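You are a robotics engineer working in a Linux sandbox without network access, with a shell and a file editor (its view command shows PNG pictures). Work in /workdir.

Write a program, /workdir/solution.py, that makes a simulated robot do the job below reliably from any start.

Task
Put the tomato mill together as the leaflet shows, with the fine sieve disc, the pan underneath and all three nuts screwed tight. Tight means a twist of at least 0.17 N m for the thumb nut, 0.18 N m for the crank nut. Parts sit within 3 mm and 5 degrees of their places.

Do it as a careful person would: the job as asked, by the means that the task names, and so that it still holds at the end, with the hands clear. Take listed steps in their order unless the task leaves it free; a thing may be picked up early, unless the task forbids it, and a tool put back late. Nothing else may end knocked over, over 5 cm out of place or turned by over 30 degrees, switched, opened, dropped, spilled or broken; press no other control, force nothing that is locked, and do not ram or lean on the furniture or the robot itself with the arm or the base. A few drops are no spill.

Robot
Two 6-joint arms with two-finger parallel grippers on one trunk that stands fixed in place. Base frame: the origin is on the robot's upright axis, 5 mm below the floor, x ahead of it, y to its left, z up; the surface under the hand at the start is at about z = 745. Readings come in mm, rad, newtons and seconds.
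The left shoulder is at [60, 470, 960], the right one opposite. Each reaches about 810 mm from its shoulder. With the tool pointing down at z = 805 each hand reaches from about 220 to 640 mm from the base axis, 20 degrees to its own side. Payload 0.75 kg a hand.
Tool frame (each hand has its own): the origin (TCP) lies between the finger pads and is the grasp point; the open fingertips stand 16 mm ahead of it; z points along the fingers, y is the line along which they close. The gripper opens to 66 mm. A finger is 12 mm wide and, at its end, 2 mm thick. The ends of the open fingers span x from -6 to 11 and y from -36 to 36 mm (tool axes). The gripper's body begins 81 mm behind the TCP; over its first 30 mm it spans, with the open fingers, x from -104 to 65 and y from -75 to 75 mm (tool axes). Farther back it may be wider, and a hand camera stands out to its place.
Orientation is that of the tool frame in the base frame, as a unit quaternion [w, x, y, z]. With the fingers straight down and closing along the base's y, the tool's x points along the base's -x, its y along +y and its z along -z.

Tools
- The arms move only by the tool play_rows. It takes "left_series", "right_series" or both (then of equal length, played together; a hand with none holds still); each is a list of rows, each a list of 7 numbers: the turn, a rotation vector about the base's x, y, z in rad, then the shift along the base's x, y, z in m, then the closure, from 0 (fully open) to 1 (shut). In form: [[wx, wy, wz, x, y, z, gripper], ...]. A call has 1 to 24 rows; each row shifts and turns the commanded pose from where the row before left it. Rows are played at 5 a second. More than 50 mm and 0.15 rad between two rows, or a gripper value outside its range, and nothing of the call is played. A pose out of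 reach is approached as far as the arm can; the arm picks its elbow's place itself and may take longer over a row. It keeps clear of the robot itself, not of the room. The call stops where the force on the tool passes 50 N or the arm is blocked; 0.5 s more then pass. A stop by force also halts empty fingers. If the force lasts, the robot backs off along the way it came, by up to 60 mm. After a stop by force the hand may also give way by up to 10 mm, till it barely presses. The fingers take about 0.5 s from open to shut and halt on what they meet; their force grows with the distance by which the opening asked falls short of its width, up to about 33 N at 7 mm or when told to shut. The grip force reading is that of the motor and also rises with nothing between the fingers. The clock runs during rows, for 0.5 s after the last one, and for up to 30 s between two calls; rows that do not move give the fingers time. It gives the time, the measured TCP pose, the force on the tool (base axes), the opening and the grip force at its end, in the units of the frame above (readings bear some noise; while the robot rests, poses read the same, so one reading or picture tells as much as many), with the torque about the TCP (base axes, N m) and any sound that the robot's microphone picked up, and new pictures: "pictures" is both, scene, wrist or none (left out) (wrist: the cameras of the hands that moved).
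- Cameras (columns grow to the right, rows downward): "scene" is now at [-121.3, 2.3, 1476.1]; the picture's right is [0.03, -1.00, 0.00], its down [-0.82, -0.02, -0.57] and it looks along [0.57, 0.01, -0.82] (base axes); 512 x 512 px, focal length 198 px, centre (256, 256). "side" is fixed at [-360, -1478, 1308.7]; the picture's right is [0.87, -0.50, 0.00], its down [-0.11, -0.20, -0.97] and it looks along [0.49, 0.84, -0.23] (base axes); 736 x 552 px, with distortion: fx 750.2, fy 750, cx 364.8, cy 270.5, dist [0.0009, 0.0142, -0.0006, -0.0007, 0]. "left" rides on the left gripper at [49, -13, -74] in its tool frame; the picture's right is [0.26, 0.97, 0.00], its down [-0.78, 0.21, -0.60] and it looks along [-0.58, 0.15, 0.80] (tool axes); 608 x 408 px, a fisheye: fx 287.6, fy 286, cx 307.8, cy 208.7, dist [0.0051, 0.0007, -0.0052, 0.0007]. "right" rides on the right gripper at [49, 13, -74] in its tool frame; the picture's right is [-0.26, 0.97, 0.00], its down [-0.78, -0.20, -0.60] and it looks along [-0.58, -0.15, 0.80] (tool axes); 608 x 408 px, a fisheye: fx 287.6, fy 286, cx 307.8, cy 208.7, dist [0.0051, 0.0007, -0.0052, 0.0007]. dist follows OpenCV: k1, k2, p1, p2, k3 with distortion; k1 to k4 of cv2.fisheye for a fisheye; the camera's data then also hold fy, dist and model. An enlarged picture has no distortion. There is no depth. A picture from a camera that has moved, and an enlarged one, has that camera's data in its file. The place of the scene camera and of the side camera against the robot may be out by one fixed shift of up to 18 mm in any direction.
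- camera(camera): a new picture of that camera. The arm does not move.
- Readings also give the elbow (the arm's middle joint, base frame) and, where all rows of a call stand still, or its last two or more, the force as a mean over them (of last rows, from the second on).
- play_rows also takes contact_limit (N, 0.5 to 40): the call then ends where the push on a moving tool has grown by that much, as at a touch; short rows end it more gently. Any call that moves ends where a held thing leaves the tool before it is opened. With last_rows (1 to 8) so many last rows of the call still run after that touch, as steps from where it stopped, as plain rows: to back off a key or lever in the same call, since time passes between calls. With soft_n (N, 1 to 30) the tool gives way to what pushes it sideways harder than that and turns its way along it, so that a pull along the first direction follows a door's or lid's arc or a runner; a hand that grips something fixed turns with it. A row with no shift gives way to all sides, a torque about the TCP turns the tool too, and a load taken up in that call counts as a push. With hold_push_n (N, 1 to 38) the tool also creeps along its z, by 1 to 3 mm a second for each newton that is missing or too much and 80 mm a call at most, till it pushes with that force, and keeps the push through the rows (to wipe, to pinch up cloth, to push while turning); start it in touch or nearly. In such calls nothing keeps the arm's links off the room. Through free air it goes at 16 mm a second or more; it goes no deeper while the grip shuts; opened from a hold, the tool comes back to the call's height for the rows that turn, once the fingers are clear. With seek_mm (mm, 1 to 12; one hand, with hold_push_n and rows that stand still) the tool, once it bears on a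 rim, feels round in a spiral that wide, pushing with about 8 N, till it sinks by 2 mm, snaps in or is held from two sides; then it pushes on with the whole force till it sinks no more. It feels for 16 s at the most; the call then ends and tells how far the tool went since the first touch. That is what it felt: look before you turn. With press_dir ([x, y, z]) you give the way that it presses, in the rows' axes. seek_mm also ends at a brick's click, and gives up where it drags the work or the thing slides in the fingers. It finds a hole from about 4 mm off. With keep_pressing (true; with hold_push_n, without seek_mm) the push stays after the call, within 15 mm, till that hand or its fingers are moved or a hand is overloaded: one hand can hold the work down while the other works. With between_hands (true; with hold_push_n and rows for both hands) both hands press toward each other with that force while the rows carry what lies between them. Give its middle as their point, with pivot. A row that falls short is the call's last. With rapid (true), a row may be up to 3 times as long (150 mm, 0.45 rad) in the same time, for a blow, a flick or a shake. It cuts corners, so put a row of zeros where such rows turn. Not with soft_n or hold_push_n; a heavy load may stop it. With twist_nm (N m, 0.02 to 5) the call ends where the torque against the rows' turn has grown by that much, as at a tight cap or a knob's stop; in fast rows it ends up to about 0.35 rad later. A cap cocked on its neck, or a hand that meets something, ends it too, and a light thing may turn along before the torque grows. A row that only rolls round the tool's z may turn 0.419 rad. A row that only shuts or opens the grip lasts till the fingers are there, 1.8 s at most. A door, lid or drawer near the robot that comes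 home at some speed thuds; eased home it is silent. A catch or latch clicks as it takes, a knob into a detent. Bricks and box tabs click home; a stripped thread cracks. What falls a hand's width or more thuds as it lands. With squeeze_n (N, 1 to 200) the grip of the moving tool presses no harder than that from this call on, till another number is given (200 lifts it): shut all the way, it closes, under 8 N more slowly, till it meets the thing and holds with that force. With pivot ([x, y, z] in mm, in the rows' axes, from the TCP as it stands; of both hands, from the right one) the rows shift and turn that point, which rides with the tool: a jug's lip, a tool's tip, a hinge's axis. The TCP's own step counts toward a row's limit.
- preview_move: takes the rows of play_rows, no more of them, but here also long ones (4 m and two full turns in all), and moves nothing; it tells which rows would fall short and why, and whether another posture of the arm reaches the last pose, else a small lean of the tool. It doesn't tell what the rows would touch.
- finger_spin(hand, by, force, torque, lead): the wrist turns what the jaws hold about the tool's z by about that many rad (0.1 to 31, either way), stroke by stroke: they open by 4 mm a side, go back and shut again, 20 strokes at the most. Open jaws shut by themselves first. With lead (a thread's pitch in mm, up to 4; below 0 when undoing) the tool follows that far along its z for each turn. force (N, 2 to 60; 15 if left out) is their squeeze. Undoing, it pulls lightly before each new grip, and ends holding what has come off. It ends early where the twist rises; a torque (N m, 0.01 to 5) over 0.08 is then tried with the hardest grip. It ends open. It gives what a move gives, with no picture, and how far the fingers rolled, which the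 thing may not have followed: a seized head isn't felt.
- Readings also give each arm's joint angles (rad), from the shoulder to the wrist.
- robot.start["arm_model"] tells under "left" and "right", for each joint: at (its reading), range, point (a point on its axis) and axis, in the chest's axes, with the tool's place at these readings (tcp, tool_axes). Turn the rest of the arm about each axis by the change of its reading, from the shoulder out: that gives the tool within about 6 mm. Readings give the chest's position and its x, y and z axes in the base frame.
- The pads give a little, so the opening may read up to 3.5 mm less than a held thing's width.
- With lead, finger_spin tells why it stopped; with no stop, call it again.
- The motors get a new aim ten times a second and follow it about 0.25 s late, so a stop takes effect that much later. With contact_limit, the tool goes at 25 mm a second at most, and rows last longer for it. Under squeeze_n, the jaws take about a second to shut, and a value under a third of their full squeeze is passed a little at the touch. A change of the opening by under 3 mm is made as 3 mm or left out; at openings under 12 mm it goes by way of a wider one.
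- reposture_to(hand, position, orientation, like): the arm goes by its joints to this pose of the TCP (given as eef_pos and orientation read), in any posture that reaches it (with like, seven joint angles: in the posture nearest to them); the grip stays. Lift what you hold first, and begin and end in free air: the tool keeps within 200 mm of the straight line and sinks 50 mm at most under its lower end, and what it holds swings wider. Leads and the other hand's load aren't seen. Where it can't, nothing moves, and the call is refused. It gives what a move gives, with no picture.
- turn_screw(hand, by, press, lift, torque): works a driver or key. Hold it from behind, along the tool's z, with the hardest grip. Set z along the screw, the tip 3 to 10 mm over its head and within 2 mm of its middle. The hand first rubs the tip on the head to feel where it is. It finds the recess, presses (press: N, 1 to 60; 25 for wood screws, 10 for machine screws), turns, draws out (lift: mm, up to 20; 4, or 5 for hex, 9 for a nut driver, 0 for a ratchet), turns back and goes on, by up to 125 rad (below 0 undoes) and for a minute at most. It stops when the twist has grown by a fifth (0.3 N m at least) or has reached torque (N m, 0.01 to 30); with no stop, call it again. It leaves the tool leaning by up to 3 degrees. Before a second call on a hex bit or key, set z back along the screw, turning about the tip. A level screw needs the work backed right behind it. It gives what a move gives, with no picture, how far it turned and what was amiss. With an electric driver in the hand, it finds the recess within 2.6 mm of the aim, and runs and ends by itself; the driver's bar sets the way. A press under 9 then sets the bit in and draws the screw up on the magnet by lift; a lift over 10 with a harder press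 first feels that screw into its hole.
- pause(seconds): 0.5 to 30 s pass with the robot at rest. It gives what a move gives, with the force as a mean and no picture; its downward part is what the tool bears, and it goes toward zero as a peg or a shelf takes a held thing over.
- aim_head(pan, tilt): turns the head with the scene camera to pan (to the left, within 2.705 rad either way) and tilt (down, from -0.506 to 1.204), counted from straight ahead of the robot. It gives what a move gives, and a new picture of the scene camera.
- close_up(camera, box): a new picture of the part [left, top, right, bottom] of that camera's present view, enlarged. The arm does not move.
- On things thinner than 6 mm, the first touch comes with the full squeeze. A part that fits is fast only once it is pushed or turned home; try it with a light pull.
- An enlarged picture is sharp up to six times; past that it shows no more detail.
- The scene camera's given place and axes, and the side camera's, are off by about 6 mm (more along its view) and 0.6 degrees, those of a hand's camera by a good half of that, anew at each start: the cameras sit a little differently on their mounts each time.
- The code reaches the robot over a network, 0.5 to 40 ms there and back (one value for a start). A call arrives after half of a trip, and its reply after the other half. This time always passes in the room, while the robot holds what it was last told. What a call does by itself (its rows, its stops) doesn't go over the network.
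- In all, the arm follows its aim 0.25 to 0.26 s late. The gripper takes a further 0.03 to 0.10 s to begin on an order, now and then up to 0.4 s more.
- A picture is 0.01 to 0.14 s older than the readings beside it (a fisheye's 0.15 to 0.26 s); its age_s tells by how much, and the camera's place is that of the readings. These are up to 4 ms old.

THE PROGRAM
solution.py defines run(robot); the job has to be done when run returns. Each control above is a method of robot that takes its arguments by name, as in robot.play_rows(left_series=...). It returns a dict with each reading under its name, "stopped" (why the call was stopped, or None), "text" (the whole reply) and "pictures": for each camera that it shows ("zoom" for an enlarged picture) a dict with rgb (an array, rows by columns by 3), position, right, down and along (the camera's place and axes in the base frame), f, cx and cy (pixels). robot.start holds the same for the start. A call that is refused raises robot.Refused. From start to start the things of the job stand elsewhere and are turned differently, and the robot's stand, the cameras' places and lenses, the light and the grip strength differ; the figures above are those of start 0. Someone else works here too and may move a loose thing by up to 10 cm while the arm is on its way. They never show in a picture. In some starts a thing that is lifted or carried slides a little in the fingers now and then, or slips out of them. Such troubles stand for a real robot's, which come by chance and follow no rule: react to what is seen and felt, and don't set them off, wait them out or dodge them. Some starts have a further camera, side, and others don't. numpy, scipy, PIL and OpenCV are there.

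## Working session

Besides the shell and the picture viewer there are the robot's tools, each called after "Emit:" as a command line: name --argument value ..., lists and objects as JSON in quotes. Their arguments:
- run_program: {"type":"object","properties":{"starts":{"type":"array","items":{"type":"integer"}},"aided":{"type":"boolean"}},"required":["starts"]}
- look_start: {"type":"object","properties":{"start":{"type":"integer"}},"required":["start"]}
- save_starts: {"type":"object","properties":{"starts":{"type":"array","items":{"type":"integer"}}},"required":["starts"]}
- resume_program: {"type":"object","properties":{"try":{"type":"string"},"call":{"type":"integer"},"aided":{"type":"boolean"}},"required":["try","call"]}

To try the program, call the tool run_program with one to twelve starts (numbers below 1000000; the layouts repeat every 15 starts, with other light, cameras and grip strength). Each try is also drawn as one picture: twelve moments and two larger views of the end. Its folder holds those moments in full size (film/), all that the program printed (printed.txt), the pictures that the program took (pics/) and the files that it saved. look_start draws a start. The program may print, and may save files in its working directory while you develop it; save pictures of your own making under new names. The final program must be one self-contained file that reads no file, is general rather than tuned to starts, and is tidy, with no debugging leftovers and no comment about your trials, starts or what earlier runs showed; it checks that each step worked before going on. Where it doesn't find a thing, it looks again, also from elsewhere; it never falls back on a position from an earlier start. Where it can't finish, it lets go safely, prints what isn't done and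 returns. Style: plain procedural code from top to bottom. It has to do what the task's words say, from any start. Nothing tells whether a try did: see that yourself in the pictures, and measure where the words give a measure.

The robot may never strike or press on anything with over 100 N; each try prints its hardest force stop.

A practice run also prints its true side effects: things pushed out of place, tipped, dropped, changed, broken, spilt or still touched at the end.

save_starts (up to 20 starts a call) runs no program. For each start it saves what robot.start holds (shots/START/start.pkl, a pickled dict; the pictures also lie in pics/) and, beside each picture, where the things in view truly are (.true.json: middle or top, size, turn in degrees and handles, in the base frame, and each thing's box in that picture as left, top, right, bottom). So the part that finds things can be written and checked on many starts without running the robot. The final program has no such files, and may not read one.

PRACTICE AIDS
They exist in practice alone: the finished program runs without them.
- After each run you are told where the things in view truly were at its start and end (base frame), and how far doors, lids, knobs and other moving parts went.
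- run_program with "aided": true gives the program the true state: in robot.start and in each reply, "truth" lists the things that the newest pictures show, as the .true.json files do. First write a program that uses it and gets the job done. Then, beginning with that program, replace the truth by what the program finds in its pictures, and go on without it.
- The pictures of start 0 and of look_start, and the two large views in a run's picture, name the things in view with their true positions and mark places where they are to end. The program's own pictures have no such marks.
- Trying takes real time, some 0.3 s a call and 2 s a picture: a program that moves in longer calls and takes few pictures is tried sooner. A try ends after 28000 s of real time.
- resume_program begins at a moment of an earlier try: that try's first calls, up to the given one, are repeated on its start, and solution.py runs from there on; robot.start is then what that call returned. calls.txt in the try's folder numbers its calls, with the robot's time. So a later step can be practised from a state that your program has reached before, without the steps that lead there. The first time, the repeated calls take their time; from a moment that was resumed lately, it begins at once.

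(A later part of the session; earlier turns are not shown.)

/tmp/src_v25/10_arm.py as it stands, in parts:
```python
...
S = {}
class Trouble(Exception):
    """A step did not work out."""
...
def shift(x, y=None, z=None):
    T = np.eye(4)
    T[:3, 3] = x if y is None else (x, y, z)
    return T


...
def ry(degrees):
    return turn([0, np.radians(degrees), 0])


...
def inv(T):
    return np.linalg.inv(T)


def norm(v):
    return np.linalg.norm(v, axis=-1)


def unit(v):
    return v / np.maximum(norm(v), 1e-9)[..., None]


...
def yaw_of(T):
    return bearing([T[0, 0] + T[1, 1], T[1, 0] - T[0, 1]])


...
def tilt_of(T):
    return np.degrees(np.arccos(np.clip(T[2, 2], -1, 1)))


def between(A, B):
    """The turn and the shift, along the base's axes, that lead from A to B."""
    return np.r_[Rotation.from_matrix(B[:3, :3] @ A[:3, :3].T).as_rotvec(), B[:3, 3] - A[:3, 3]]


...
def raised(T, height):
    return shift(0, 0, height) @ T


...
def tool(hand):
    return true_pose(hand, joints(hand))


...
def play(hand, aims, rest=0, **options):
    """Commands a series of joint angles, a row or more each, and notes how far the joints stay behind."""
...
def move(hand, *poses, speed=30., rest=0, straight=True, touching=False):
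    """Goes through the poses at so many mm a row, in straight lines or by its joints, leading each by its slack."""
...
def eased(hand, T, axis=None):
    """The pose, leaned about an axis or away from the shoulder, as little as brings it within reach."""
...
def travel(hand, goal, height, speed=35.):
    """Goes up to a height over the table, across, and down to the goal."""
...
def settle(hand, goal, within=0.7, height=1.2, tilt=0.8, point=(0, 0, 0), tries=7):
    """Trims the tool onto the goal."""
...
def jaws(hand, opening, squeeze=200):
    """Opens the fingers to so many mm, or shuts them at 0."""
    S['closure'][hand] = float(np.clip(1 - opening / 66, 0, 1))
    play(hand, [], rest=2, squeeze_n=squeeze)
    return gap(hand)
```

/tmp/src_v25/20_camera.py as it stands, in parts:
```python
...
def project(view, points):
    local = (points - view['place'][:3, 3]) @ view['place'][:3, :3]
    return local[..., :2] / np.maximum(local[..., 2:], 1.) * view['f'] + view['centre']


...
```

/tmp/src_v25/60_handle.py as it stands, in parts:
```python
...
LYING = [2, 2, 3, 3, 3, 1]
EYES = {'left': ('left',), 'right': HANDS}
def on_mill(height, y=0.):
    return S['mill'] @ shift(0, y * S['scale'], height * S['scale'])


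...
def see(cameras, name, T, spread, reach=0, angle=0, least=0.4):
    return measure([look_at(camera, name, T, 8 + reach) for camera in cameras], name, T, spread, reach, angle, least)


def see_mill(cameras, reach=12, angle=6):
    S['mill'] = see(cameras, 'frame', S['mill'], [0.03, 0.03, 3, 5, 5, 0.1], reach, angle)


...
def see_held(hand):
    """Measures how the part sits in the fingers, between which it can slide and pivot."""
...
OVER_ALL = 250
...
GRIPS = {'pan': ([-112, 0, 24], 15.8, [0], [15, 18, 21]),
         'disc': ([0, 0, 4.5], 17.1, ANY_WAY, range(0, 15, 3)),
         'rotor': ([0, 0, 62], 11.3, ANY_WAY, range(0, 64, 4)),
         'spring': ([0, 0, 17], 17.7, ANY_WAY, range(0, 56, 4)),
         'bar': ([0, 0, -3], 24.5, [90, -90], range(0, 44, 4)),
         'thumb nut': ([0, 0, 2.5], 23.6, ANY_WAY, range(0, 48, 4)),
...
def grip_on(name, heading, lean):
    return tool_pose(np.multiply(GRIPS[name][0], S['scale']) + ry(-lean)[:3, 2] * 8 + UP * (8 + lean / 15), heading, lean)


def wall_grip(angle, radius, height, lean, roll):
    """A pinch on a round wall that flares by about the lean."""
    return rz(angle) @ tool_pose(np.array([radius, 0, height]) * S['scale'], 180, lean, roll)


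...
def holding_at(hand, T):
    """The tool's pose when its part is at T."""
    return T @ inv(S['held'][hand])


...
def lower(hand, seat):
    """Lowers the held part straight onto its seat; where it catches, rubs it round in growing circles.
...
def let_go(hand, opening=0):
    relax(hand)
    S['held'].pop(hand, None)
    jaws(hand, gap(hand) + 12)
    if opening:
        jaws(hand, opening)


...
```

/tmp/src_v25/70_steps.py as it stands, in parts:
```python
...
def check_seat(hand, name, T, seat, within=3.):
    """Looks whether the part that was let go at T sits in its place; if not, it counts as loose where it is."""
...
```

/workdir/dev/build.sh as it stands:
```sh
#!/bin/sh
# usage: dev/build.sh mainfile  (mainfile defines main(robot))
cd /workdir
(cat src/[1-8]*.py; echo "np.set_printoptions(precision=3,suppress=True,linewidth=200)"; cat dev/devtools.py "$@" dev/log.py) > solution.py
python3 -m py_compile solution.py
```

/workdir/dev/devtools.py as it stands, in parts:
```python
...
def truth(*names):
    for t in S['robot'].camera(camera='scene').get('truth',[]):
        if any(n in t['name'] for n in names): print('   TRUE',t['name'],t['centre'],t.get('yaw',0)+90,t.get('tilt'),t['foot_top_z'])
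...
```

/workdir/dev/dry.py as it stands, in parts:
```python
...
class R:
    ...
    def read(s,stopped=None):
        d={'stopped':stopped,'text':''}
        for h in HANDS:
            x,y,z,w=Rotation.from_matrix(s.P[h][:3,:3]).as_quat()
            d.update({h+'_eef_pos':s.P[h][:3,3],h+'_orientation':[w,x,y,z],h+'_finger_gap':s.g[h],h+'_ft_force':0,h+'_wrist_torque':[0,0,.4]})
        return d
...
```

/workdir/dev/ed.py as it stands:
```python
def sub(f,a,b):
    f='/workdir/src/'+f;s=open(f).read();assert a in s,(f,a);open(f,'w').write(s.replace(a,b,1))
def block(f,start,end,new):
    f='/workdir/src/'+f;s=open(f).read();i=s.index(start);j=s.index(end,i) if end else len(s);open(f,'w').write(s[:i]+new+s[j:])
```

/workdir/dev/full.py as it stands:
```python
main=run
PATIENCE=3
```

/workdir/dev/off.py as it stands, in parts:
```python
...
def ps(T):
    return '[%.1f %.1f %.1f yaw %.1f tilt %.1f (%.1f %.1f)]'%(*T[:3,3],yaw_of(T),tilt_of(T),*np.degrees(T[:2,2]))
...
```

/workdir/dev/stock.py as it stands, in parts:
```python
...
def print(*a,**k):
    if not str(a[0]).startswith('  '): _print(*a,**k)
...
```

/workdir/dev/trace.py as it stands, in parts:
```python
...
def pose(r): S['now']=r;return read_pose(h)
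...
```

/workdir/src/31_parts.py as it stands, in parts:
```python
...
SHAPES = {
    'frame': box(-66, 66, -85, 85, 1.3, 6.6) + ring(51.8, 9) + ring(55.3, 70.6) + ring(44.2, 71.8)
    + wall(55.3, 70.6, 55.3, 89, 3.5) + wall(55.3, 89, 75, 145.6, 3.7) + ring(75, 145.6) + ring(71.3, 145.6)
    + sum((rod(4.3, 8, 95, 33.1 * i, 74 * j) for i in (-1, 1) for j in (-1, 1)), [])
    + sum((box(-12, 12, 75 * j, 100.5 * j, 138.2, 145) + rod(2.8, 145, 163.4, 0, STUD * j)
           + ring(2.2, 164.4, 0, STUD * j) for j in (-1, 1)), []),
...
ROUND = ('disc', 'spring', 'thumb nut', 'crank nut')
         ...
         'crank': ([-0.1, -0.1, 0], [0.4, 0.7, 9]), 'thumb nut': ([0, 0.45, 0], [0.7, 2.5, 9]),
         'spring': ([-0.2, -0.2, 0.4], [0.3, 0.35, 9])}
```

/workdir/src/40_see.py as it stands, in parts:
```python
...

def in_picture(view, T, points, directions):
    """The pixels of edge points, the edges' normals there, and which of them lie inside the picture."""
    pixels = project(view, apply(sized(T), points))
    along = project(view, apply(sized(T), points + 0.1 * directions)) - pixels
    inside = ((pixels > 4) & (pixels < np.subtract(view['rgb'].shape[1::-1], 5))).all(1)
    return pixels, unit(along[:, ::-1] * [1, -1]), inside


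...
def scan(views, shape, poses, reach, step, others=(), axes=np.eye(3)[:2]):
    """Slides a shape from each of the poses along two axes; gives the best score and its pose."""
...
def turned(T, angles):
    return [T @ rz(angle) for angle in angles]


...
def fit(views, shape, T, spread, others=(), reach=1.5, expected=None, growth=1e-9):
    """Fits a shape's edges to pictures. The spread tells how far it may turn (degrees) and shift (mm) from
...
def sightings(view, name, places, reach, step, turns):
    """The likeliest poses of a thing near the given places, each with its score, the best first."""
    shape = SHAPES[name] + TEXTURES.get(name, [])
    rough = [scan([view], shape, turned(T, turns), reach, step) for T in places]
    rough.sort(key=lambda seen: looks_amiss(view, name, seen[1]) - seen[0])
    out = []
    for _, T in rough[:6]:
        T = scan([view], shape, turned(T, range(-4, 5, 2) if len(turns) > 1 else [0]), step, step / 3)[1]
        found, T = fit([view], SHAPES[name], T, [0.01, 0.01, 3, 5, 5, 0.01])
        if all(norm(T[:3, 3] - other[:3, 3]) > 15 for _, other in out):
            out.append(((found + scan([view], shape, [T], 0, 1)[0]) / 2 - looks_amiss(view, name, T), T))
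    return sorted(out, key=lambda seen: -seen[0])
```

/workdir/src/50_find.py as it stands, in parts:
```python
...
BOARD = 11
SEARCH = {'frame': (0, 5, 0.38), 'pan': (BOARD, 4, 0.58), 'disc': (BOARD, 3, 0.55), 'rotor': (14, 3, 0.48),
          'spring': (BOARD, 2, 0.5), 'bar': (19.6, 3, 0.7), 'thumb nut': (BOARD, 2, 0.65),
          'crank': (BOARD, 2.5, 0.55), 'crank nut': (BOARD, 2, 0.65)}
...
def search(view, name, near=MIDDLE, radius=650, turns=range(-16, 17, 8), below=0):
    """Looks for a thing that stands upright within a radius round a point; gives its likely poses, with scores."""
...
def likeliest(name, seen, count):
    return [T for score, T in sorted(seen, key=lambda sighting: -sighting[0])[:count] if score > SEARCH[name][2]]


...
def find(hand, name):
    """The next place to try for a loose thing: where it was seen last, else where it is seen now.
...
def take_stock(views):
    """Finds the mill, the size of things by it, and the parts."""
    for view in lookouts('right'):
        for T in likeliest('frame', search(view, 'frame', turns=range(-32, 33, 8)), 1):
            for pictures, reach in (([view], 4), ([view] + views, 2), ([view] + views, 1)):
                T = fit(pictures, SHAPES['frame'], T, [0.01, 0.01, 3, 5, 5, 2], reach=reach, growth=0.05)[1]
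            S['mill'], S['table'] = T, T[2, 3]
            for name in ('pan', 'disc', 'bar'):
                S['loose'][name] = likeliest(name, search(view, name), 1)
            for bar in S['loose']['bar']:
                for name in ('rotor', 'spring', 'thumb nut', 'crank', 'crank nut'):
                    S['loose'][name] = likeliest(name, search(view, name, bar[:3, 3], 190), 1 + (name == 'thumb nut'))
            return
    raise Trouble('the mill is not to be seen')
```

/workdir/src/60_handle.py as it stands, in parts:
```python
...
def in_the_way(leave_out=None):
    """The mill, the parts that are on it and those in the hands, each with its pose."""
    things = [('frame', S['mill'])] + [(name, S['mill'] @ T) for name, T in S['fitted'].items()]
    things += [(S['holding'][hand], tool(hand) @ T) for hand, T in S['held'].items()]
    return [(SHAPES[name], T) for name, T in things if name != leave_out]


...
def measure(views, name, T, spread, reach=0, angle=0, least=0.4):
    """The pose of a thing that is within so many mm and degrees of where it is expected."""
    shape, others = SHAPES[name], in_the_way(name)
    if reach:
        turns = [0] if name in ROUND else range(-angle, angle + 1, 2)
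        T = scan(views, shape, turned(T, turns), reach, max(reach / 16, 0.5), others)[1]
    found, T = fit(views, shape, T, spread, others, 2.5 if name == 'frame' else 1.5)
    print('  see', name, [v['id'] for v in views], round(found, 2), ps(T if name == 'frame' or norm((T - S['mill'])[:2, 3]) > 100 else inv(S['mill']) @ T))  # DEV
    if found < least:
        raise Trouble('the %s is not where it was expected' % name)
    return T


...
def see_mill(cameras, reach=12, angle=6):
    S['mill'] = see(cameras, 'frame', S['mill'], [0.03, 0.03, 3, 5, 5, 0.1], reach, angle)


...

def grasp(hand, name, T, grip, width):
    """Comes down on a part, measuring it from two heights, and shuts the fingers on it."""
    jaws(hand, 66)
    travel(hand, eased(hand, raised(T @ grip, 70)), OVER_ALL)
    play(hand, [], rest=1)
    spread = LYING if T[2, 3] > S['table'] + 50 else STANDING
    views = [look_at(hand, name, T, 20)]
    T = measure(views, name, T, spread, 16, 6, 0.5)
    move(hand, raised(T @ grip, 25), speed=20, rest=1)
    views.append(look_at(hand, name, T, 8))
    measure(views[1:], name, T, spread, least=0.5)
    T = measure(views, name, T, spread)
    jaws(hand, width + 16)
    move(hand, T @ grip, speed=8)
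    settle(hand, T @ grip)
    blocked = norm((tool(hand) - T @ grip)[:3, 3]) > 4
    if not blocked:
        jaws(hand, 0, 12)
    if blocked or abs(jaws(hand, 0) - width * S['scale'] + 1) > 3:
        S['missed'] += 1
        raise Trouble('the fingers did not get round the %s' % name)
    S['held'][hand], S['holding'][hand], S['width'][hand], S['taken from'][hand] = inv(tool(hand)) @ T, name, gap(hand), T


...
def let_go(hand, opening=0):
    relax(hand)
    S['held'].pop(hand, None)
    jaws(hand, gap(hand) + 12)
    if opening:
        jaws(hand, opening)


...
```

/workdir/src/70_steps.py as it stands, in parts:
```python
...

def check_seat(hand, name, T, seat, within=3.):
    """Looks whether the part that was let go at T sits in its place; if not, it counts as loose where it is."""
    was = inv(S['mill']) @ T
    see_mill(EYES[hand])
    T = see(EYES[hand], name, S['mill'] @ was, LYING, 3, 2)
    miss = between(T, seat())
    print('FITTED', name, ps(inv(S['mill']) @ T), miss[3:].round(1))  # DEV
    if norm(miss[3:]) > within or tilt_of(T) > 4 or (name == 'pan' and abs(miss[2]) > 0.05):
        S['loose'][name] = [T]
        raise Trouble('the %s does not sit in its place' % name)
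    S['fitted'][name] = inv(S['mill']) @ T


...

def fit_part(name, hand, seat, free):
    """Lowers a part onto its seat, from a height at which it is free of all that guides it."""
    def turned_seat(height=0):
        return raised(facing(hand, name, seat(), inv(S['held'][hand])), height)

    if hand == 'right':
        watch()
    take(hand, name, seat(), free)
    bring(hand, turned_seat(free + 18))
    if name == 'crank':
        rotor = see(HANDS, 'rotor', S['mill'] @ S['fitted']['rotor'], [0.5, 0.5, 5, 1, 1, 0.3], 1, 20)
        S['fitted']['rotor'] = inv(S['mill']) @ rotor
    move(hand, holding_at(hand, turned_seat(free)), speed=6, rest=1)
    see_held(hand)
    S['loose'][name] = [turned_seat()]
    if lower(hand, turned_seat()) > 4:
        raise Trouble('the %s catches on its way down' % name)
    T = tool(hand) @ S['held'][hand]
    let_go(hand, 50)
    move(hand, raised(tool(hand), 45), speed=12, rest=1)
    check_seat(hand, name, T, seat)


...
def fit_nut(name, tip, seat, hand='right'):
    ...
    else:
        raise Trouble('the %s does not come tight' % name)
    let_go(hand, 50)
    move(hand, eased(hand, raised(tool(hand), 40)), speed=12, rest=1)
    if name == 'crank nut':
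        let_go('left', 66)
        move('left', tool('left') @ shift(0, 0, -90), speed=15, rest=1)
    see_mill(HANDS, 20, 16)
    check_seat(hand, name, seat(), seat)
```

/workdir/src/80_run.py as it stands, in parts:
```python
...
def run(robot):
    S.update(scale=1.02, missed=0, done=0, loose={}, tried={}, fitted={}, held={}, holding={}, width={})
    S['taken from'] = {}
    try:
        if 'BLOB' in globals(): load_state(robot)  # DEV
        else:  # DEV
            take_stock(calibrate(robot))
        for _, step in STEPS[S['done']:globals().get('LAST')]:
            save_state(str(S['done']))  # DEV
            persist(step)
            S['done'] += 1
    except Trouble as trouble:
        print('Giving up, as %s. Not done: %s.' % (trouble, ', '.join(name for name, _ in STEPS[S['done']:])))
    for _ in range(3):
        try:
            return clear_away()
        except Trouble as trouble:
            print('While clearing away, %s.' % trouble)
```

```bash
cd /workdir && cat > /tmp/e2.py <<'E'
exec(open('/workdir/dev/ed.py').read())
sub('31_parts.py','[-0.2, -0.2, 0.4]','[-0.2, -0.2, 0.27]')
sub('50_find.py',"'spring': (BOARD, 2, 0.5)","'spring': (BOARD, 2, 0.42)")
sub('50_find.py',"'frame': (0, 5, 0.38)","'frame': (0, 5, 0.2)")
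sub('50_find.py',"'disc': (BOARD, 3, 0.55)","'disc': (BOARD, 3, 0.5)")
sub('40_see.py',"""    inside = ((pixels > 4) & (pixels < np.subtract(view['rgb'].shape[1::-1], 5))).all(1)
    return pixels, unit(along[:, ::-1] * [1, -1]), inside
""","""    return pixels, unit(along[:, ::-1] * [1, -1]), shown(view, pixels)
""")
sub('40_see.py',"def in_picture(","""def shown(view, pixels):
    return ((pixels > 4) & (pixels < np.subtract(view['rgb'].shape[1::-1], 5))).all(-1)


def in_picture(""")
sub('40_see.py',"reach, step) for T in places]","reach, step) for T in places if shown(view, project(view, T[:3, 3]))]")
block('50_find.py',"        for T in likeliest('frame'","            for name in ('pan'","""        for T in likeliest('frame', search(view, 'frame', turns=range(-32, 33, 8)), 2):
            S['scale'] = 1.02
            for pictures, reach in (([view], 5), ([view], 3), ([view] + views, 2), ([view] + views, 1)):
                found, T = fit(pictures, SHAPES['frame'], T, [0.01, 0.01, 3, 5, 5, 2], reach=reach, growth=0.05)
            print('mill', round(found, 2), ps(T), S['scale'])  # DEV
            if found < 0.45:
                continue
            S['mill'], S['table'] = T, T[2, 3]
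""")
block('60_handle.py',"    if reach:\n","    print('  see'","""    window = 2.5 if name == 'frame' else 1.5
    found, fitted = fit(views, shape, T, spread, others, window)
    if reach:
        turns = [0] if name in ROUND else range(-angle, angle + 1, 2)
        T = scan(views, shape, turned(T, turns), reach, max(reach / 16, 0.5), others)[1]
        better, T = fit(views, shape, T, spread, others, window)
        if better > found + 0.04:
            found, fitted = better, T
    T = fitted
""")
sub('60_handle.py',"for hand, T in S['held'].items()]","for hand, T in S['held'].items()] + S['let go']")
sub('60_handle.py','"""The mill, the parts that are on it and those in the hands, each with its pose."""','"""The mill, the parts on it, those in the hands and the one last let go, each with its pose."""')
sub('60_handle.py',"""    S['held'].pop(hand, None)
""","""    if hand in S['held']:
        S['let go'] = [(S['holding'][hand], tool(hand) @ S['held'].pop(hand))]
""")
sub('60_handle.py',"""    S['held'][hand], S['holding'][hand], S['width']""","""    S['let go'] = []
    S['held'][hand], S['holding'][hand], S['width']""")
sub('80_run.py',"    S['taken from'] = {}","    S.update({'taken from': {}, 'let go': []})")
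sub('60_handle.py',"[0.03, 0.03, 3, 5, 5, 0.1], reach, angle)","[0.03, 0.03, 3 if angle else 0.01, 5, 5, 0.1], reach, angle)")
block('70_steps.py',"def check_seat","def fit_part",'''def check_seat(hand, name, seat, within=3.):
    """Looks whether the part that was let go sits in its place; if not, it counts as loose where it is."""
    was = inv(S['mill']) @ S['let go'][0][1]
    see_mill(EYES[hand], angle=0 if name == 'disc' else 6)
    T = see(EYES[hand], name, S['mill'] @ was, LYING, 12 if name == 'pan' else 3, 2)
    miss = between(T, seat())
    print('FITTED', name, ps(inv(S['mill']) @ T), miss[3:].round(1))  # DEV
    if norm(miss[3:]) > within or tilt_of(T) > 4 or (name == 'pan' and abs(miss[2]) > 0.05):
        S['loose'][name] = [T]
        raise Trouble('the %s does not sit in its place' % name)
    S['fitted'][name], S['let go'] = inv(S['mill']) @ T, []


def bring(hand, T):
    """Carries the held part to a pose over the mill, and looks at both."""
    travel(hand, eased(hand, holding_at(hand, T)), 215 + (tool(hand) - tool(hand) @ S['held'][hand])[2, 3])
    play(hand, [], rest=1)
    see_held(hand)
    see_mill(EYES[hand], angle=6 if hand == 'right' else 0)


def fit_pan(hand='left'):
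    """The pan would pivot in a grip on its handle. So it is carried by its wall, and then slid in by the handle."""
    def seat():
        return on_mill(8.8)

    def nose_up(x):
        return S['mill'] @ shift(x - 48, 0, 0) @ ry(-9.5) @ shift(48, 0, 0)

    T = find(hand, 'pan')
    x, y, _ = (inv(S['mill']) @ T)[:3, 3]
    if not (-170 < x < 30 and abs(y) < 25 and abs(yaw_of(inv(S['mill']) @ T)) < 15):
        grasp(hand, 'pan', T, wall_grip(155, 51.3, 36, 7, 90), 2.5)
        move(hand, raised(tool(hand), 50), speed=7)
        T = S['mill'] @ shift(-145, 0, 0)
        travel(hand, holding_at(hand, raised(T, 14)), 130, 25)
        lower(hand, T)
        let_go(hand)
        move(hand, tool(hand) @ shift(0, 0, -50), speed=15)
    grip = grip_on('pan', 0, 45 if 'bar' in S['fitted'] else 15)
    approach(hand, T @ grip)
    S['let go'] = [('pan', T)]
    see_mill([hand], 6, 2)
    grasp(hand, 'pan', T, grip, GRIPS['pan'][1])
    S['width'][hand] = np.inf
    if (inv(S['mill']) @ T)[0, 3] < -100:
        move(hand, holding_at(hand, nose_up(-135)), speed=4)
        settle(hand, holding_at(hand, nose_up(-135)), 2, 1.5, 2)
        move(hand, holding_at(hand, nose_up(-75)), speed=8)
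        move(hand, *[holding_at(hand, seat() @ shift(x, 0, 3)) for x in (-40, -8)], speed=6)
    S['loose']['pan'] = [seat()]
    move(hand, holding_at(hand, raised(seat(), 3)), speed=3)
    settle(hand, holding_at(hand, raised(seat(), 2)), point=S['held'][hand][:3, 3])
    let_go(hand, 60)
    move(hand, tool(hand) @ shift(40, 0, -50), speed=12, rest=1)
    truth('pan', 'frame')  # DEV
    check_seat(hand, 'pan', seat, 2)


''')
sub('70_steps.py',"""    T = tool(hand) @ S['held'][hand]
    let_go(hand, 50)
    move(hand, raised(tool(hand), 45), speed=12, rest=1)
    check_seat(hand, name, T, seat)""","""    let_go(hand, 50)
    move(hand, raised(tool(hand), 45), speed=12, rest=1)
    check_seat(hand, name, seat)""")
sub('70_steps.py',"""    check_seat(hand, name, seat(), seat)""","""    S['let go'] = [(name, seat())]
    check_seat(hand, name, seat)""")
block('60_handle.py',"def grasp(","    spread = LYING if",'''def approach(hand, pose, height=70):
    """Brings the open hand to rest over a pose."""
    jaws(hand, 66)
    near = norm((pose - tool(hand))[:2, 3]) < 20 and tool(hand)[2, 3] > pose[2, 3] + 15
    travel(hand, eased(hand, raised(pose, height)), 0 if near else OVER_ALL)
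    play(hand, [], rest=1)


def grasp(hand, name, T, grip, width):
    """Comes down on a part, measuring it from two heights, and shuts the fingers on it."""
    approach(hand, T @ grip)
''')
sub('60_handle.py',"spread, 16, 6, 0.5)","spread, 16, 6, 0.42)")
sub('60_handle.py',"spread, least=0.5)","spread, least=0.42)")
E
python3 /tmp/e2.py; sed -n 20,45p src/60_handle.py; cat dev/dry.py
```

```text
    """The mill, the parts on it, those in the hands and the one last let go, each with its pose."""
    things = [('frame', S['mill'])] + [(name, S['mill'] @ T) for name, T in S['fitted'].items()]
    things += [(S['holding'][hand], tool(hand) @ T) for hand, T in S['held'].items()] + S['let go']
    return [(SHAPES[name], T) for name, T in things if name != leave_out]


def look_at(camera, name, T, margin):
    corners = apply(sized(T), np.vstack([corners for kind, _, corners in SHAPES[name] if kind == 'solid']))
    middle = (corners.max(0) + corners.min(0)) / 2
    return look(camera, middle, norm(corners - middle).max() + margin)


def measure(views, name, T, spread, reach=0, angle=0, least=0.4):
    """The pose of a thing that is within so many mm and degrees of where it is expected."""
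    shape, others = SHAPES[name], in_the_way(name)
    window = 2.5 if name == 'frame' else 1.5
    found, fitted = fit(views, shape, T, spread, others, window)
    if reach:
        turns = [0] if name in ROUND else range(-angle, angle + 1, 2)
        T = scan(views, shape, turned(T, turns), reach, max(reach / 16, 0.5), others)[1]
        better, T = fit(views, shape, T, spread, others, window)
        if better > found + 0.04:
            found, fitted = better, T
    T = fitted
    print('  see', name, [v['id'] for v in views], round(found, 2), ps(T if name == 'frame' or norm((T - S['mill'])[:2, 3]) > 100 else inv(S['mill']) @ T))  # DEV
    if found < least:
# dry run: perfect robot, perfect vision; catches code errors and reach problems
import io,contextlib
exec(open('/workdir/dev/off.py').read())
def save_state(*a):pass
trace=truth=save_state
W=[0];EXT={}
class R:
    class Refused(Exception):pass
    def __init__(s): s.P={h:parked(h) for h in HANDS};s.g=dict.fromkeys(HANDS,66.);s.start=s.read();s.n=0
    def read(s,stopped=None):
        d={'stopped':stopped,'text':''}
        for h in HANDS:
            x,y,z,w=Rotation.from_matrix(s.P[h][:3,:3]).as_quat()
            d.update({h+'_eef_pos':s.P[h][:3,3],h+'_orientation':[w,x,y,z],h+'_finger_gap':s.g[h],h+'_ft_force':0,h+'_wrist_torque':[0,0,.4]})
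        return d
    def play_rows(s,**k):
        s.n+=1
        for h in HANDS:
            for r in k.get(h+'_series',[]):
                assert len(k[h+'_series'])<=24
                if 'twist_nm' in k and k['twist_nm']<.2: return s.read('torque')
                s.P[h]=stepped(s.P[h],np.array(r[:6])*[1,1,1,1e3,1e3,1e3]);q=inverse(h,s.P[h])
                if q[2]<.35 or abs(q[5])>3 or q[4]<.25 or q[4]>2.2 or abs(q[3])>2.4: EXT[(S['done'],h)]=q.round(2)
                if r[6]<1: s.g[h]=66*(1-r[6])
                elif 'squeeze_n' in k:
                    f=sys._getframe(4);n=f.f_code.co_name
                    s.g[h]=f.f_locals['width'] if n in('grasp','slide_mill') else 21
        return s.read()
def look(c,p,r): return {'id':0}
def scan(v,sh,poses,*a): return 1,poses[len(poses)//2]
def fit(v,sh,T,*a,**k): return .9,T
PATIENCE=0
_lower=lower
def lower(h,T): _lower(h,T);move(h,holding_at(h,T));return 0
for st in map(int,sys.argv[1:] or range(15)):
    def calibrate(robot):
        S.update(robot=robot,now=robot.start,closure=dict.fromkeys(HANDS,0.),base=dict.fromkeys(CAMERAS,np.eye(4)),offsets=dict.fromkeys(HANDS,np.zeros(6)),lag={h:np.zeros(6) for h in HANDS})
    def take_stock(v):
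        for t in truths(st):
            if t['name'] in NAMES: S['loose'].setdefault(NAMES[t['name']],[]).append(true_T(t))
        S['mill']=S['loose']['frame'][0];S['table']=S['mill'][2,3]
    slack=lambda q:np.zeros((2,6))
    EXT.clear();r=R();b=io.StringIO()
    with contextlib.redirect_stdout(b): run(r)
    print(st,r.n,[l for l in b.getvalue().split('\n') if l[:3] in('Try','Whi')],EXT)
```

```bash
cd /workdir && python3 dev/dry.py 0 4 5 7 12 && dev/build.sh dev/full.py
```

```text
0 85 ['Trying again, as the pan does not sit in its place.'] {}
4 86 ['Trying again, as the pan does not sit in its place.'] {}
5 83 ['Trying again, as the pan does not sit in its place.'] {}
7 85 ['Trying again, as the pan does not sit in its place.'] {}
12 86 ['Trying again, as the pan does not sit in its place.'] {}
```

```bash
cd /workdir && sed -i "s/check_seat(hand, 'pan', seat, 2)/check_seat(hand, 'pan', seat, 2.2)/" src/70_steps.py && python3 dev/dry.py 0 4 5 7 12 && dev/build.sh dev/full.py
```

```text
0 85 ['Trying again, as the pan does not sit in its place.'] {}
4 86 ['Trying again, as the pan does not sit in its place.'] {}
5 83 ['Trying again, as the pan does not sit in its place.'] {}
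7 85 ['Trying again, as the pan does not sit in its place.'] {}
12 86 ['Trying again, as the pan does not sit in its place.'] {}
```

Emit:
run_program --starts '[8,9,10,12,13]' --aided true

```text
start 8: the program ran to its end; ended at 369 s after 220 calls; force stops 0; side effects: none; picture: runs/026_start8/film.png
truly, at the start (base frame, mm): mill frame middle [509.0, -12.0, 819.0], turned -96.0 degrees; catch pan middle [573.0, 339.0, 768.0], turned -92.0 degrees; fine sieve disc middle [488.0, 203.0, 754.0], turned -92.0 degrees; paddle rotor middle [602.0, -211.0, 800.0], turned -93.0 degrees; coil spring middle [618.0, -348.0, 761.0], turned -93.0 degrees; cross bar middle [496.0, -258.0, 758.0], turned -93.0 degrees; crank middle [571.0, -307.0, 764.0], turned -93.0 degrees; thumb nut middle [438.0, -182.0, 751.0], turned -93.0 degrees; thumb nut middle [434.0, -250.0, 751.0], turned -93.0 degrees; crank nut middle [429.0, -323.0, 752.0], turned -93.0 degrees; crank board middle [530.0, -260.0, 748.0], turned -93.0 degrees
truly, at the end (base frame, mm): mill frame middle [275.0, -162.0, 819.0], turned 176.0 degrees; catch pan middle [281.0, -3.0, 757.0], turned 179.0 degrees; fine sieve disc middle [488.0, 203.0, 754.0], turned -92.0 degrees; paddle rotor middle [602.0, -211.0, 800.0], turned -93.0 degrees; coil spring middle [618.0, -348.0, 761.0], turned -93.0 degrees; cross bar middle [496.0, -258.0, 758.0], turned -93.0 degrees; crank middle [571.0, -307.0, 764.0], turned -93.0 degrees; thumb nut middle [438.0, -182.0, 751.0], turned -93.0 degrees; thumb nut middle [434.0, -250.0, 751.0], turned -93.0 degrees; crank nut middle [429.0, -323.0, 752.0], turned -93.0 degrees; checked towel middle [491.0, -607.0, 757.0], its own corners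 [[463.0, -598.0, 735.0], [587.0, -555.0, 735.0], [594.0, -645.0, 735.0], [345.0, -702.0, 736.0]], 23% lying open
calib 140 [-0.106 -0.192] 733.295563418418
mill 0.75 [510.3 -10.1 733.8 yaw -6.6 tilt -0.0 0.0] 1.0245441937276647
Trying again, as the left arm stopped: stopped in row 6 (left hand): the held thing left the tool; the commanded pose is now the measured one.
Trying again, as the pan is not where it was expected.
Trying again, as the pan is not where it was expected.
Trying again, as the frame is not where it was expected.
Giving up, as a step failed again and again. Not done: pan, fine sieve disc, rotor, spring, cross bar, first thumb nut, second thumb nut, crank, knob to the front, crank nut.
real 420 cpu 104

start 9: the program ran to its end; ended at 1389 s after 1166 calls; force stops 0; side effects: none; picture: runs/026_start9/film.png
truly, at the start (base frame, mm): mill frame middle [526.0, 62.0, 822.0], turned -93.0 degrees; catch pan middle [550.0, 414.0, 770.0], turned -88.0 degrees; fine sieve disc middle [468.0, 259.0, 757.0], turned -88.0 degrees; paddle rotor middle [609.0, -138.0, 803.0], turned -88.0 degrees; coil spring middle [636.0, -272.0, 765.0], turned -88.0 degrees; cross bar middle [509.0, -193.0, 761.0], turned -88.0 degrees; crank middle [587.0, -234.0, 767.0], turned -88.0 degrees; thumb nut middle [445.0, -123.0, 755.0], turned -88.0 degrees; thumb nut middle [447.0, -190.0, 755.0], turned -88.0 degrees; crank nut middle [449.0, -262.0, 756.0], turned -88.0 degrees; crank board middle [543.0, -192.0, 752.0], turned -88.0 degrees; pan board middle [537.0, 337.0, 743.0], turned -88.0 degrees; coarse sieve disc middle [614.0, 264.0, 759.0], turned -88.0 degrees
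truly, at the end (base frame, mm): mill frame middle [280.0, -38.0, 822.0], turned -179.0 degrees; catch pan middle [279.0, 1.0, 769.0], turned -178.0 degrees; fine sieve disc middle [279.0, -39.0, 823.0], turned -125.0 degrees; paddle rotor middle [279.0, -38.0, 870.0], turned 177.0 degrees; cross bar middle [280.0, -38.0, 890.0], turned -179.0 degrees; crank middle [279.0, -7.0, 917.0], turned -179.0 degrees; thumb nut middle [191.0, -40.0, 901.0], turned -42.0 degrees; thumb nut middle [368.0, -37.0, 901.0], turned -68.0 degrees; crank nut middle [280.0, -37.0, 919.0], turned -17.0 degrees; checked towel middle [535.0, -542.0, 760.0], its own corners [[506.0, -536.0, 739.0], [627.0, -483.0, 739.0], [640.0, -573.0, 739.0], [396.0, -648.0, 739.0]], 23% lying open; pan board middle [537.0, 337.0, 743.0], turned -88.0 degrees
calib 139 [0.141 0.073] 738.281772177124
mill 0.77 [527.2 61.9 738.6 yaw -2.8 tilt 0.0 -0.0] 1.0118628318931815
FITTED pan [-1.3 -0.1 9.9 yaw 1.4 tilt 0.0 -0.3] [ 0.2 -1.3 -1. ]
FITTED disc [0.2 0.6 76.5 yaw 51.9 tilt -0.2 0.0] [-0.6  0.2 -0.3]
SLID rotor 0.4 0.61 [0.1 -0.1 -1.6 yaw -0.0 tilt 0.3 0.4]
FITTED rotor [-1.2 0.8 79.7 yaw 118.9 tilt 0.4 -0.3] [-0.1 -1.5  0.5]
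FITTED spring [-0.8 1.2 114.3 yaw 131.2 tilt 0.9 -0.7] [-0.8 -0.2 -0.2]
FITTED bar [-0.4 -0.3 147.5 yaw 0.3 tilt -0.8 -0.1] [ 0.3 -0.3 -0. ]
TIGHTEN [0.05, 0.19, 0.27, 0.21, 0.23, 0.26, 0.29, 0.28, 0.31, 0.32, 0.3, 0.34] 0.105 22.8
FITTED thumb nut [0.3 -88.4 155.2 yaw -0.0 tilt -0.1 -0.1] [-0.   0.3 -0.2]
TIGHTEN [0.05, 0.23, 0.28, 0.24, 0.24, 0.31, 0.28, 0.3, 0.3, 0.32, 0.36] 0.096 22.6
FITTED thumb nut [-0.4 88.5 155.3 yaw -0.0 tilt 0.3 -0.2] [-0.1 -0.4 -0.3]
SLID crank 0.45 0.77 [1.3 0.4 -0.7 yaw 0.9 tilt -3.8 -1.1]
FITTED crank [0.5 -0.8 160.5 yaw 119.8 tilt -0.8 -1.1] [ 1.1  1.3 -1.7]
TIGHTEN [0.05, 0.1, 0.03, 0.05, 0.05, 0.04, 0.07, 0.08, 0.07, 0.09, 0.1, 0.1, 0.1, 0.1] 0.153 23.2
TIGHTEN [0.15, 0.21, 0.24, 0.23, 0.27, 0.27, 0.27, 0.29, 0.26, 0.28, 0.3, 0.3, 0.32, 0.33, 0.34] 0.141 23.8
FITTED crank nut [-1.9 -0.2 171.5 yaw -14.2 tilt -1.5 0.4] [ 0.8 -1.1  1.1]
real 1924 cpu 97

start 10: the program ran to its end; ended at 894 s after 778 calls; force stops 0; side effects: none; picture: runs/026_start10/film.png
truly, at the start (base frame, mm): mill frame middle [547.0, 6.0, 824.0], turned -88.0 degrees; catch pan middle [589.0, 349.0, 772.0], turned -92.0 degrees; fine sieve disc middle [504.0, 203.0, 759.0], turned -92.0 degrees; paddle rotor middle [639.0, -221.0, 805.0], turned -93.0 degrees; coil spring middle [657.0, -356.0, 767.0], turned -93.0 degrees; cross bar middle [537.0, -269.0, 763.0], turned -93.0 degrees; crank middle [611.0, -315.0, 769.0], turned -93.0 degrees; thumb nut middle [478.0, -194.0, 757.0], turned -93.0 degrees; thumb nut middle [475.0, -261.0, 757.0], turned -93.0 degrees; crank nut middle [471.0, -332.0, 758.0], turned -93.0 degrees; pan board middle [572.0, 275.0, 745.0], turned -92.0 degrees; coarse sieve disc middle [638.0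, 199.0, 761.0], turned -92.0 degrees
truly, at the end (base frame, mm): mill frame middle [286.0, -55.0, 824.0], turned 169.0 degrees; catch pan middle [292.0, -17.0, 771.0], turned 169.0 degrees; fine sieve disc middle [285.0, -56.0, 825.0], turned -140.0 degrees; paddle rotor middle [285.0, -55.0, 871.0], turned -57.0 degrees; coil spring middle [284.0, -55.0, 870.0], turned -53.0 degrees; cross bar middle [285.0, -55.0, 891.0], turned 169.0 degrees; crank middle [609.0, -315.0, 769.0], turned -93.0 degrees; thumb nut middle [200.0, -39.0, 902.0], turned 167.0 degrees; thumb nut middle [474.0, -261.0, 757.0], turned -93.0 degrees; crank nut middle [470.0, -333.0, 758.0], turned -93.0 degrees; pan board middle [572.0, 275.0, 745.0], turned -92.0 degrees; coarse sieve disc middle [638.0, 199.0, 761.0], turned -92.0 degrees
calib 141 [-0.622  0.003] 739.2287623100272
mill 0.73 [546.1 6.8 739.1 yaw 2.0 tilt 0.1 0.0] 1.006257249433141
FITTED pan [-0.9 -1.0 9.9 yaw -0.4 tilt 0.1 -0.5] [ 1.  -0.9 -1.1]
FITTED disc [-0.1 -0.2 75.7 yaw 54.3 tilt -0.2 -0.2] [ 0.2 -0.1  0.1]
FITTED rotor [-1.1 -0.3 79.5 yaw 133.8 tilt -0.4 -0.0] [ 0.2 -1.  -0.2]
FITTED spring [-1.5 -0.7 112.6 yaw 143.0 tilt 0.2 -0.4] [0.4 0.1 1.1]
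FITTED bar [-0.5 -0.7 146.8 yaw -0.0 tilt -0.9 0.0] [ 0.7 -0.5 -0.2]
TIGHTEN [0.07, 0.07, 0.17, 0.19, 0.2, 0.12, 0.16, 0.19, 0.18, 0.24, 0.18, 0.26, 0.28, 0.23, 0.29, 0.27] 0.157 22.8
TIGHTEN [0.03, 0.05, 0.13, 0.14, 0.17, 0.21, 0.2, 0.31, 0.27, 0.27, 0.29, 0.36] 0.111 22.4
Trying again, as the frame is not where it was expected.
TIGHTEN [0.16, 0.19, 0.24, 0.25, 0.22, 0.23, 0.21, 0.18, 0.19, 0.08, 0.1, 0.18, 0.21, 0.19, 0.25] 0.153 22.4
TIGHTEN [0.12, 0.19, 0.28, 0.36] 0.011 22.8
FITTED thumb nut [-0.1 -88.0 154.6 yaw -0.0 tilt -0.2 -0.1] [ 0.1 -0.1 -0.4]
Trying again, as the right arm cannot reach there.
Trying again, as the right arm cannot reach there.
Trying again, as the right arm cannot reach there.
Trying again, as the right arm cannot reach there.
Giving up, as a step failed again and again. Not done: second thumb nut, crank, knob to the front, crank nut.
While clearing away, the right arm cannot reach there.
While clearing away, the right arm cannot reach there.
While clearing away, the right arm stopped: out of reach.
real 1081 cpu 83

start 12: the program ran to its end; ended at 507 s after 341 calls; force stops 7, the hardest at 50 N; side effects: mill rotor is still touched; picture: runs/026_start12/film.png
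truly, at the start (base frame, mm): mill frame middle [637.0, 63.0, 833.0], turned -92.0 degrees; catch pan middle [625.0, 417.0, 780.0], turned -94.0 degrees; fine sieve disc middle [526.0, 277.0, 767.0], turned -94.0 degrees; paddle rotor middle [614.0, -142.0, 814.0], turned -92.0 degrees; coil spring middle [634.0, -280.0, 775.0], turned -92.0 degrees; cross bar middle [509.0, -192.0, 771.0], turned -92.0 degrees; crank middle [586.0, -239.0, 777.0], turned -92.0 degrees; thumb nut middle [448.0, -116.0, 764.0], turned -92.0 degrees; thumb nut middle [446.0, -185.0, 764.0], turned -92.0 degrees; crank nut middle [443.0, -258.0, 766.0], turned -92.0 degrees; crank board middle [544.0, -193.0, 762.0], turned -92.0 degrees
truly, at the end (base frame, mm): mill frame middle [292.0, -42.0, 833.0], turned 178.0 degrees; catch pan middle [294.0, -5.0, 779.0], turned 177.0 degrees; fine sieve disc middle [292.0, -43.0, 835.0], turned -139.0 degrees; paddle rotor middle [563.0, -171.0, 848.0], turned -94.0 degrees; coil spring middle [631.0, -280.0, 775.0], turned -92.0 degrees; cross bar middle [506.0, -193.0, 771.0], turned -92.0 degrees; crank middle [583.0, -240.0, 777.0], turned -92.0 degrees; thumb nut middle [444.0, -118.0, 764.0], turned -92.0 degrees; thumb nut middle [442.0, -186.0, 764.0], turned -92.0 degrees; crank nut middle [440.0, -260.0, 766.0], turned -92.0 degrees; crank board middle [540.0, -194.0, 762.0], turned -92.0 degrees; checked towel middle [507.0, -529.0, 770.0], its own corners [[479.0, -520.0, 749.0], [605.0, -481.0, 749.0], [608.0, -571.0, 749.0], [357.0, -619.0, 749.0]], 23% lying open; pan board middle [604.0, 345.0, 753.0], turned -94.0 degrees
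calib 131 [0.036 0.246] 746.6781542671143
mill 0.71 [637.8 66.3 747.0 yaw -2.0 tilt 0.0 -0.0] 1.0337875266622247
Trying again, as the pan is not where it was expected.
FITTED pan [-0.2 -4.2 10.2 yaw 0.1 tilt -0.3 -0.2] [ 4.2 -0.3 -1.1]
Trying again, as the pan does not sit in its place.
FITTED pan [1.1 0.1 10.3 yaw -0.3 tilt -0.3 -0.2] [-0.1  1.1 -1.2]
FITTED disc [1.2 -0.2 78.4 yaw 46.0 tilt -0.1 -0.2] [ 0.2  1.2 -0.5]
Trying again, as the right arm stopped: stopped in row 3 (right hand): the force on the tool passed its limit at 50 N (the readings are from after the stop); the commanded pose is now the measured one.
Trying again, as the right arm stopped: stopped in row 3 (right hand): the force on the tool passed its limit at 50 N (the readings are from after the stop); the commanded pose is now the measured one.
Trying again, as the right arm stopped: stopped in row 4 (right hand): the force on the tool passed its limit at 50 N (the readings are from after the stop); the commanded pose is now the measured one.
Trying again, as the right arm stopped: stopped in row 4 (right hand): the force on the tool passed its limit at 50 N (the readings are from after the stop); the commanded pose is now the measured one.
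Giving up, as a step failed again and again. Not done: rotor, spring, cross bar, first thumb nut, second thumb nut, crank, knob to the front, crank nut.
While clearing away, the right arm stopped: stopped in row 4 (right hand): the force on the tool passed its limit at 50 N (the readings are from after the stop); the commanded pose is now the measured one.
While clearing away, the right arm stopped: stopped in row 4 (right hand): the force on the tool passed its limit at 50 N (the readings are from after the stop); the commanded pose is now the measured one.
While clearing away, the right arm stopped: stopped in row 4 (right hand): the force on the tool passed its limit at 50 N (the readings are from after the stop); the commanded pose is now the measured one.
real 540 cpu 84

start 13: the program ran to its end; ended at 2401 s after 2262 calls; force stops 0; side effects: none; picture: runs/026_start13/film.png
truly, at the start (base frame, mm): mill frame middle [616.0, 108.0, 831.0], turned -89.0 degrees; catch pan middle [600.0, 460.0, 779.0], turned -92.0 degrees; fine sieve disc middle [509.0, 317.0, 766.0], turned -92.0 degrees; paddle rotor middle [606.0, -100.0, 812.0], turned -86.0 degrees; coil spring middle [640.0, -234.0, 773.0], turned -86.0 degrees; cross bar middle [508.0, -160.0, 770.0], turned -86.0 degrees; crank middle [588.0, -199.0, 776.0], turned -86.0 degrees; thumb nut middle [440.0, -91.0, 763.0], turned -86.0 degrees; thumb nut middle [444.0, -159.0, 763.0], turned -86.0 degrees; crank nut middle [449.0, -232.0, 765.0], turned -86.0 degrees; crank board middle [542.0, -158.0, 760.0], turned -86.0 degrees
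truly, at the end (base frame, mm): mill frame middle [285.0, -26.0, 831.0], turned 173.0 degrees; catch pan middle [289.0, 12.0, 778.0], turned 174.0 degrees; fine sieve disc middle [284.0, -26.0, 833.0], turned -145.0 degrees; paddle rotor middle [285.0, -25.0, 880.0], turned 171.0 degrees; coil spring middle [285.0, -24.0, 879.0], turned 179.0 degrees; cross bar middle [285.0, -25.0, 901.0], turned 174.0 degrees; crank middle [290.0, 6.0, 928.0], turned 174.0 degrees; thumb nut middle [196.0, -15.0, 911.0], turned 152.0 degrees; thumb nut middle [374.0, -36.0, 911.0], turned 117.0 degrees; crank nut middle [286.0, -24.0, 930.0], turned -144.0 degrees; checked towel middle [520.0, -490.0, 769.0], its own corners [[492.0, -482.0, 748.0], [615.0, -438.0, 748.0], [622.0, -528.0, 748.0], [373.0, -586.0, 748.0]], 23% lying open; pan board middle [582.0, 387.0, 752.0], turned -92.0 degrees

TIGHTEN [0.11, 0.11, 0.19, 0.14, 0.12, 0.13, 0.17, 0.12, -0.08, 0.03, 0.07, 0.09, 0.02, 0.12] 0.153 22.7
TIGHTEN [0.12, 0.12, 0.07, 0.09, 0.08, 0.09, -0.04, 0.1, -0.02, 0.03, 0.05, 0.04, 0.12, 0.09] 0.161 22.7
TIGHTEN [0.08, 0.11, 0.12, 0.19, 0.11, 0.11, 0.07, 0.07, 0.05, 0.02, 0.07, 0.07, 0.07, 0.12] 0.156 22.7
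TIGHTEN [0.09, 0.13, 0.15, 0.13, 0.06, 0.08, 0.1, -0.01, 0.0, 0.1, 0.07, 0.08, 0.05, 0.14] 0.156 22.7
TIGHTEN [0.07, 0.15, 0.11, 0.09, 0.12, 0.13, 0.09, 0.1, 0.09, 0.08, 0.05, 0.05, 0.08, 0.07] 0.16 23.0
TIGHTEN [0.04, 0.13, 0.13, 0.11, 0.1, 0.11, 0.06, 0.04, 0.0, 0.09, 0.05, 0.06, 0.05, 0.15] 0.153 22.7
TIGHTEN [0.18, 0.22, 0.1, 0.19, 0.18, 0.06, 0.16, 0.12, 0.13, -0.01, 0.07, 0.04, 0.16, 0.12] 0.161 22.7
TIGHTEN [0.06, 0.16, 0.16, 0.15, 0.14, 0.13, 0.1, 0.12, 0.09, 0.08, 0.08, 0.05, 0.13, 0.13] 0.163 22.7
TIGHTEN [0.04, 0.13, 0.13, 0.12, 0.1, 0.11, 0.02, -0.03, -0.01, -0.02, 0.06, 0.08, 0.09, 0.11] 0.156 22.7
TIGHTEN [0.03, 0.01, 0.03, 0.07, 0.12, 0.03, 0.13, 0.12, 0.09, 0.13, 0.19, 0.18, 0.19, 0.21, 0.19] 0.153 22.7
Trying again, as the thumb nut is not where it was expected.
TIGHTEN [0.06, 0.11, 0.21, 0.22, 0.19, 0.21, 0.25, 0.23, 0.25, 0.27, 0.27, 0.24, 0.27, 0.24, 0.25, 0.27] 0.168 23.2
TIGHTEN [0.05, 0.16, 0.17, 0.22, 0.17, 0.24, 0.24, 0.26, 0.21, 0.3, 0.29, 0.29, 0.32, 0.31, 0.28, 0.33] 0.157 22.7
FITTED thumb nut [-1.1 -89.0 157.6 yaw -0.0 tilt -0.3 -0.2] [-0.4 -1.1 -0.8]
SLID thumb nut 0.66 0.82 [1.0 0.7 -0.7 yaw 0.1 tilt -2.8 -3.1]
TIGHTEN [0.06, 0.13, 0.14, 0.11, 0.05, 0.04, 0.04, 0.01, 0.1, 0.1, 0.1, 0.08, 0.14, 0.11] 0.154 22.7
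TIGHTEN [0.15, 0.19, 0.18, 0.19, 0.22, 0.25, 0.17, 0.14, 0.18, 0.17, 0.16, 0.12, 0.08, 0.16, 0.07] 0.17 23.0
TIGHTEN [0.1, 0.19, 0.2, 0.21, 0.19, 0.22, 0.21, 0.2, 0.16, 0.21, 0.14, 0.19, 0.14, 0.15] 0.156 23.2
TIGHTEN [0.05, 0.2, 0.26, 0.25, 0.25, 0.21, 0.24, 0.23, 0.21, 0.17, 0.16, 0.16, 0.16, 0.18, 0.15] 0.163 23.2
TIGHTEN [0.13, 0.19, 0.26, 0.24, 0.24, 0.25, 0.24, 0.26, 0.21, 0.18, 0.18, 0.17, 0.22, 0.13] 0.155 23.2
TIGHTEN [0.08, 0.19, 0.3, 0.31, 0.29, 0.28, 0.29, 0.21, 0.26, 0.25, 0.21, 0.2, 0.24, 0.2, 0.18] 0.153 23.2
FITTED thumb nut [-0.2 89.3 157.3 yaw -0.0 tilt -0.1 0.2] [ 0.1 -0.2 -0.5]
FITTED crank [-0.1 -0.1 162.0 yaw 115.6 tilt -0.2 -3.6] [ 0.   0.5 -1.2]
TIGHTEN [0.07, 0.15, 0.12, 0.2, 0.17, 0.21, 0.18, 0.19, 0.15, 0.19, 0.15, 0.22, 0.22, 0.19] 0.15 24.1
TIGHTEN [0.09, 0.15, 0.18, 0.23, 0.34] 0.021 24.1
FITTED crank nut [-2.9 1.6 174.2 yaw -12.8 tilt -1.7 0.7] [-1.  -1.4 -0.3]
real 3328 cpu 137
```

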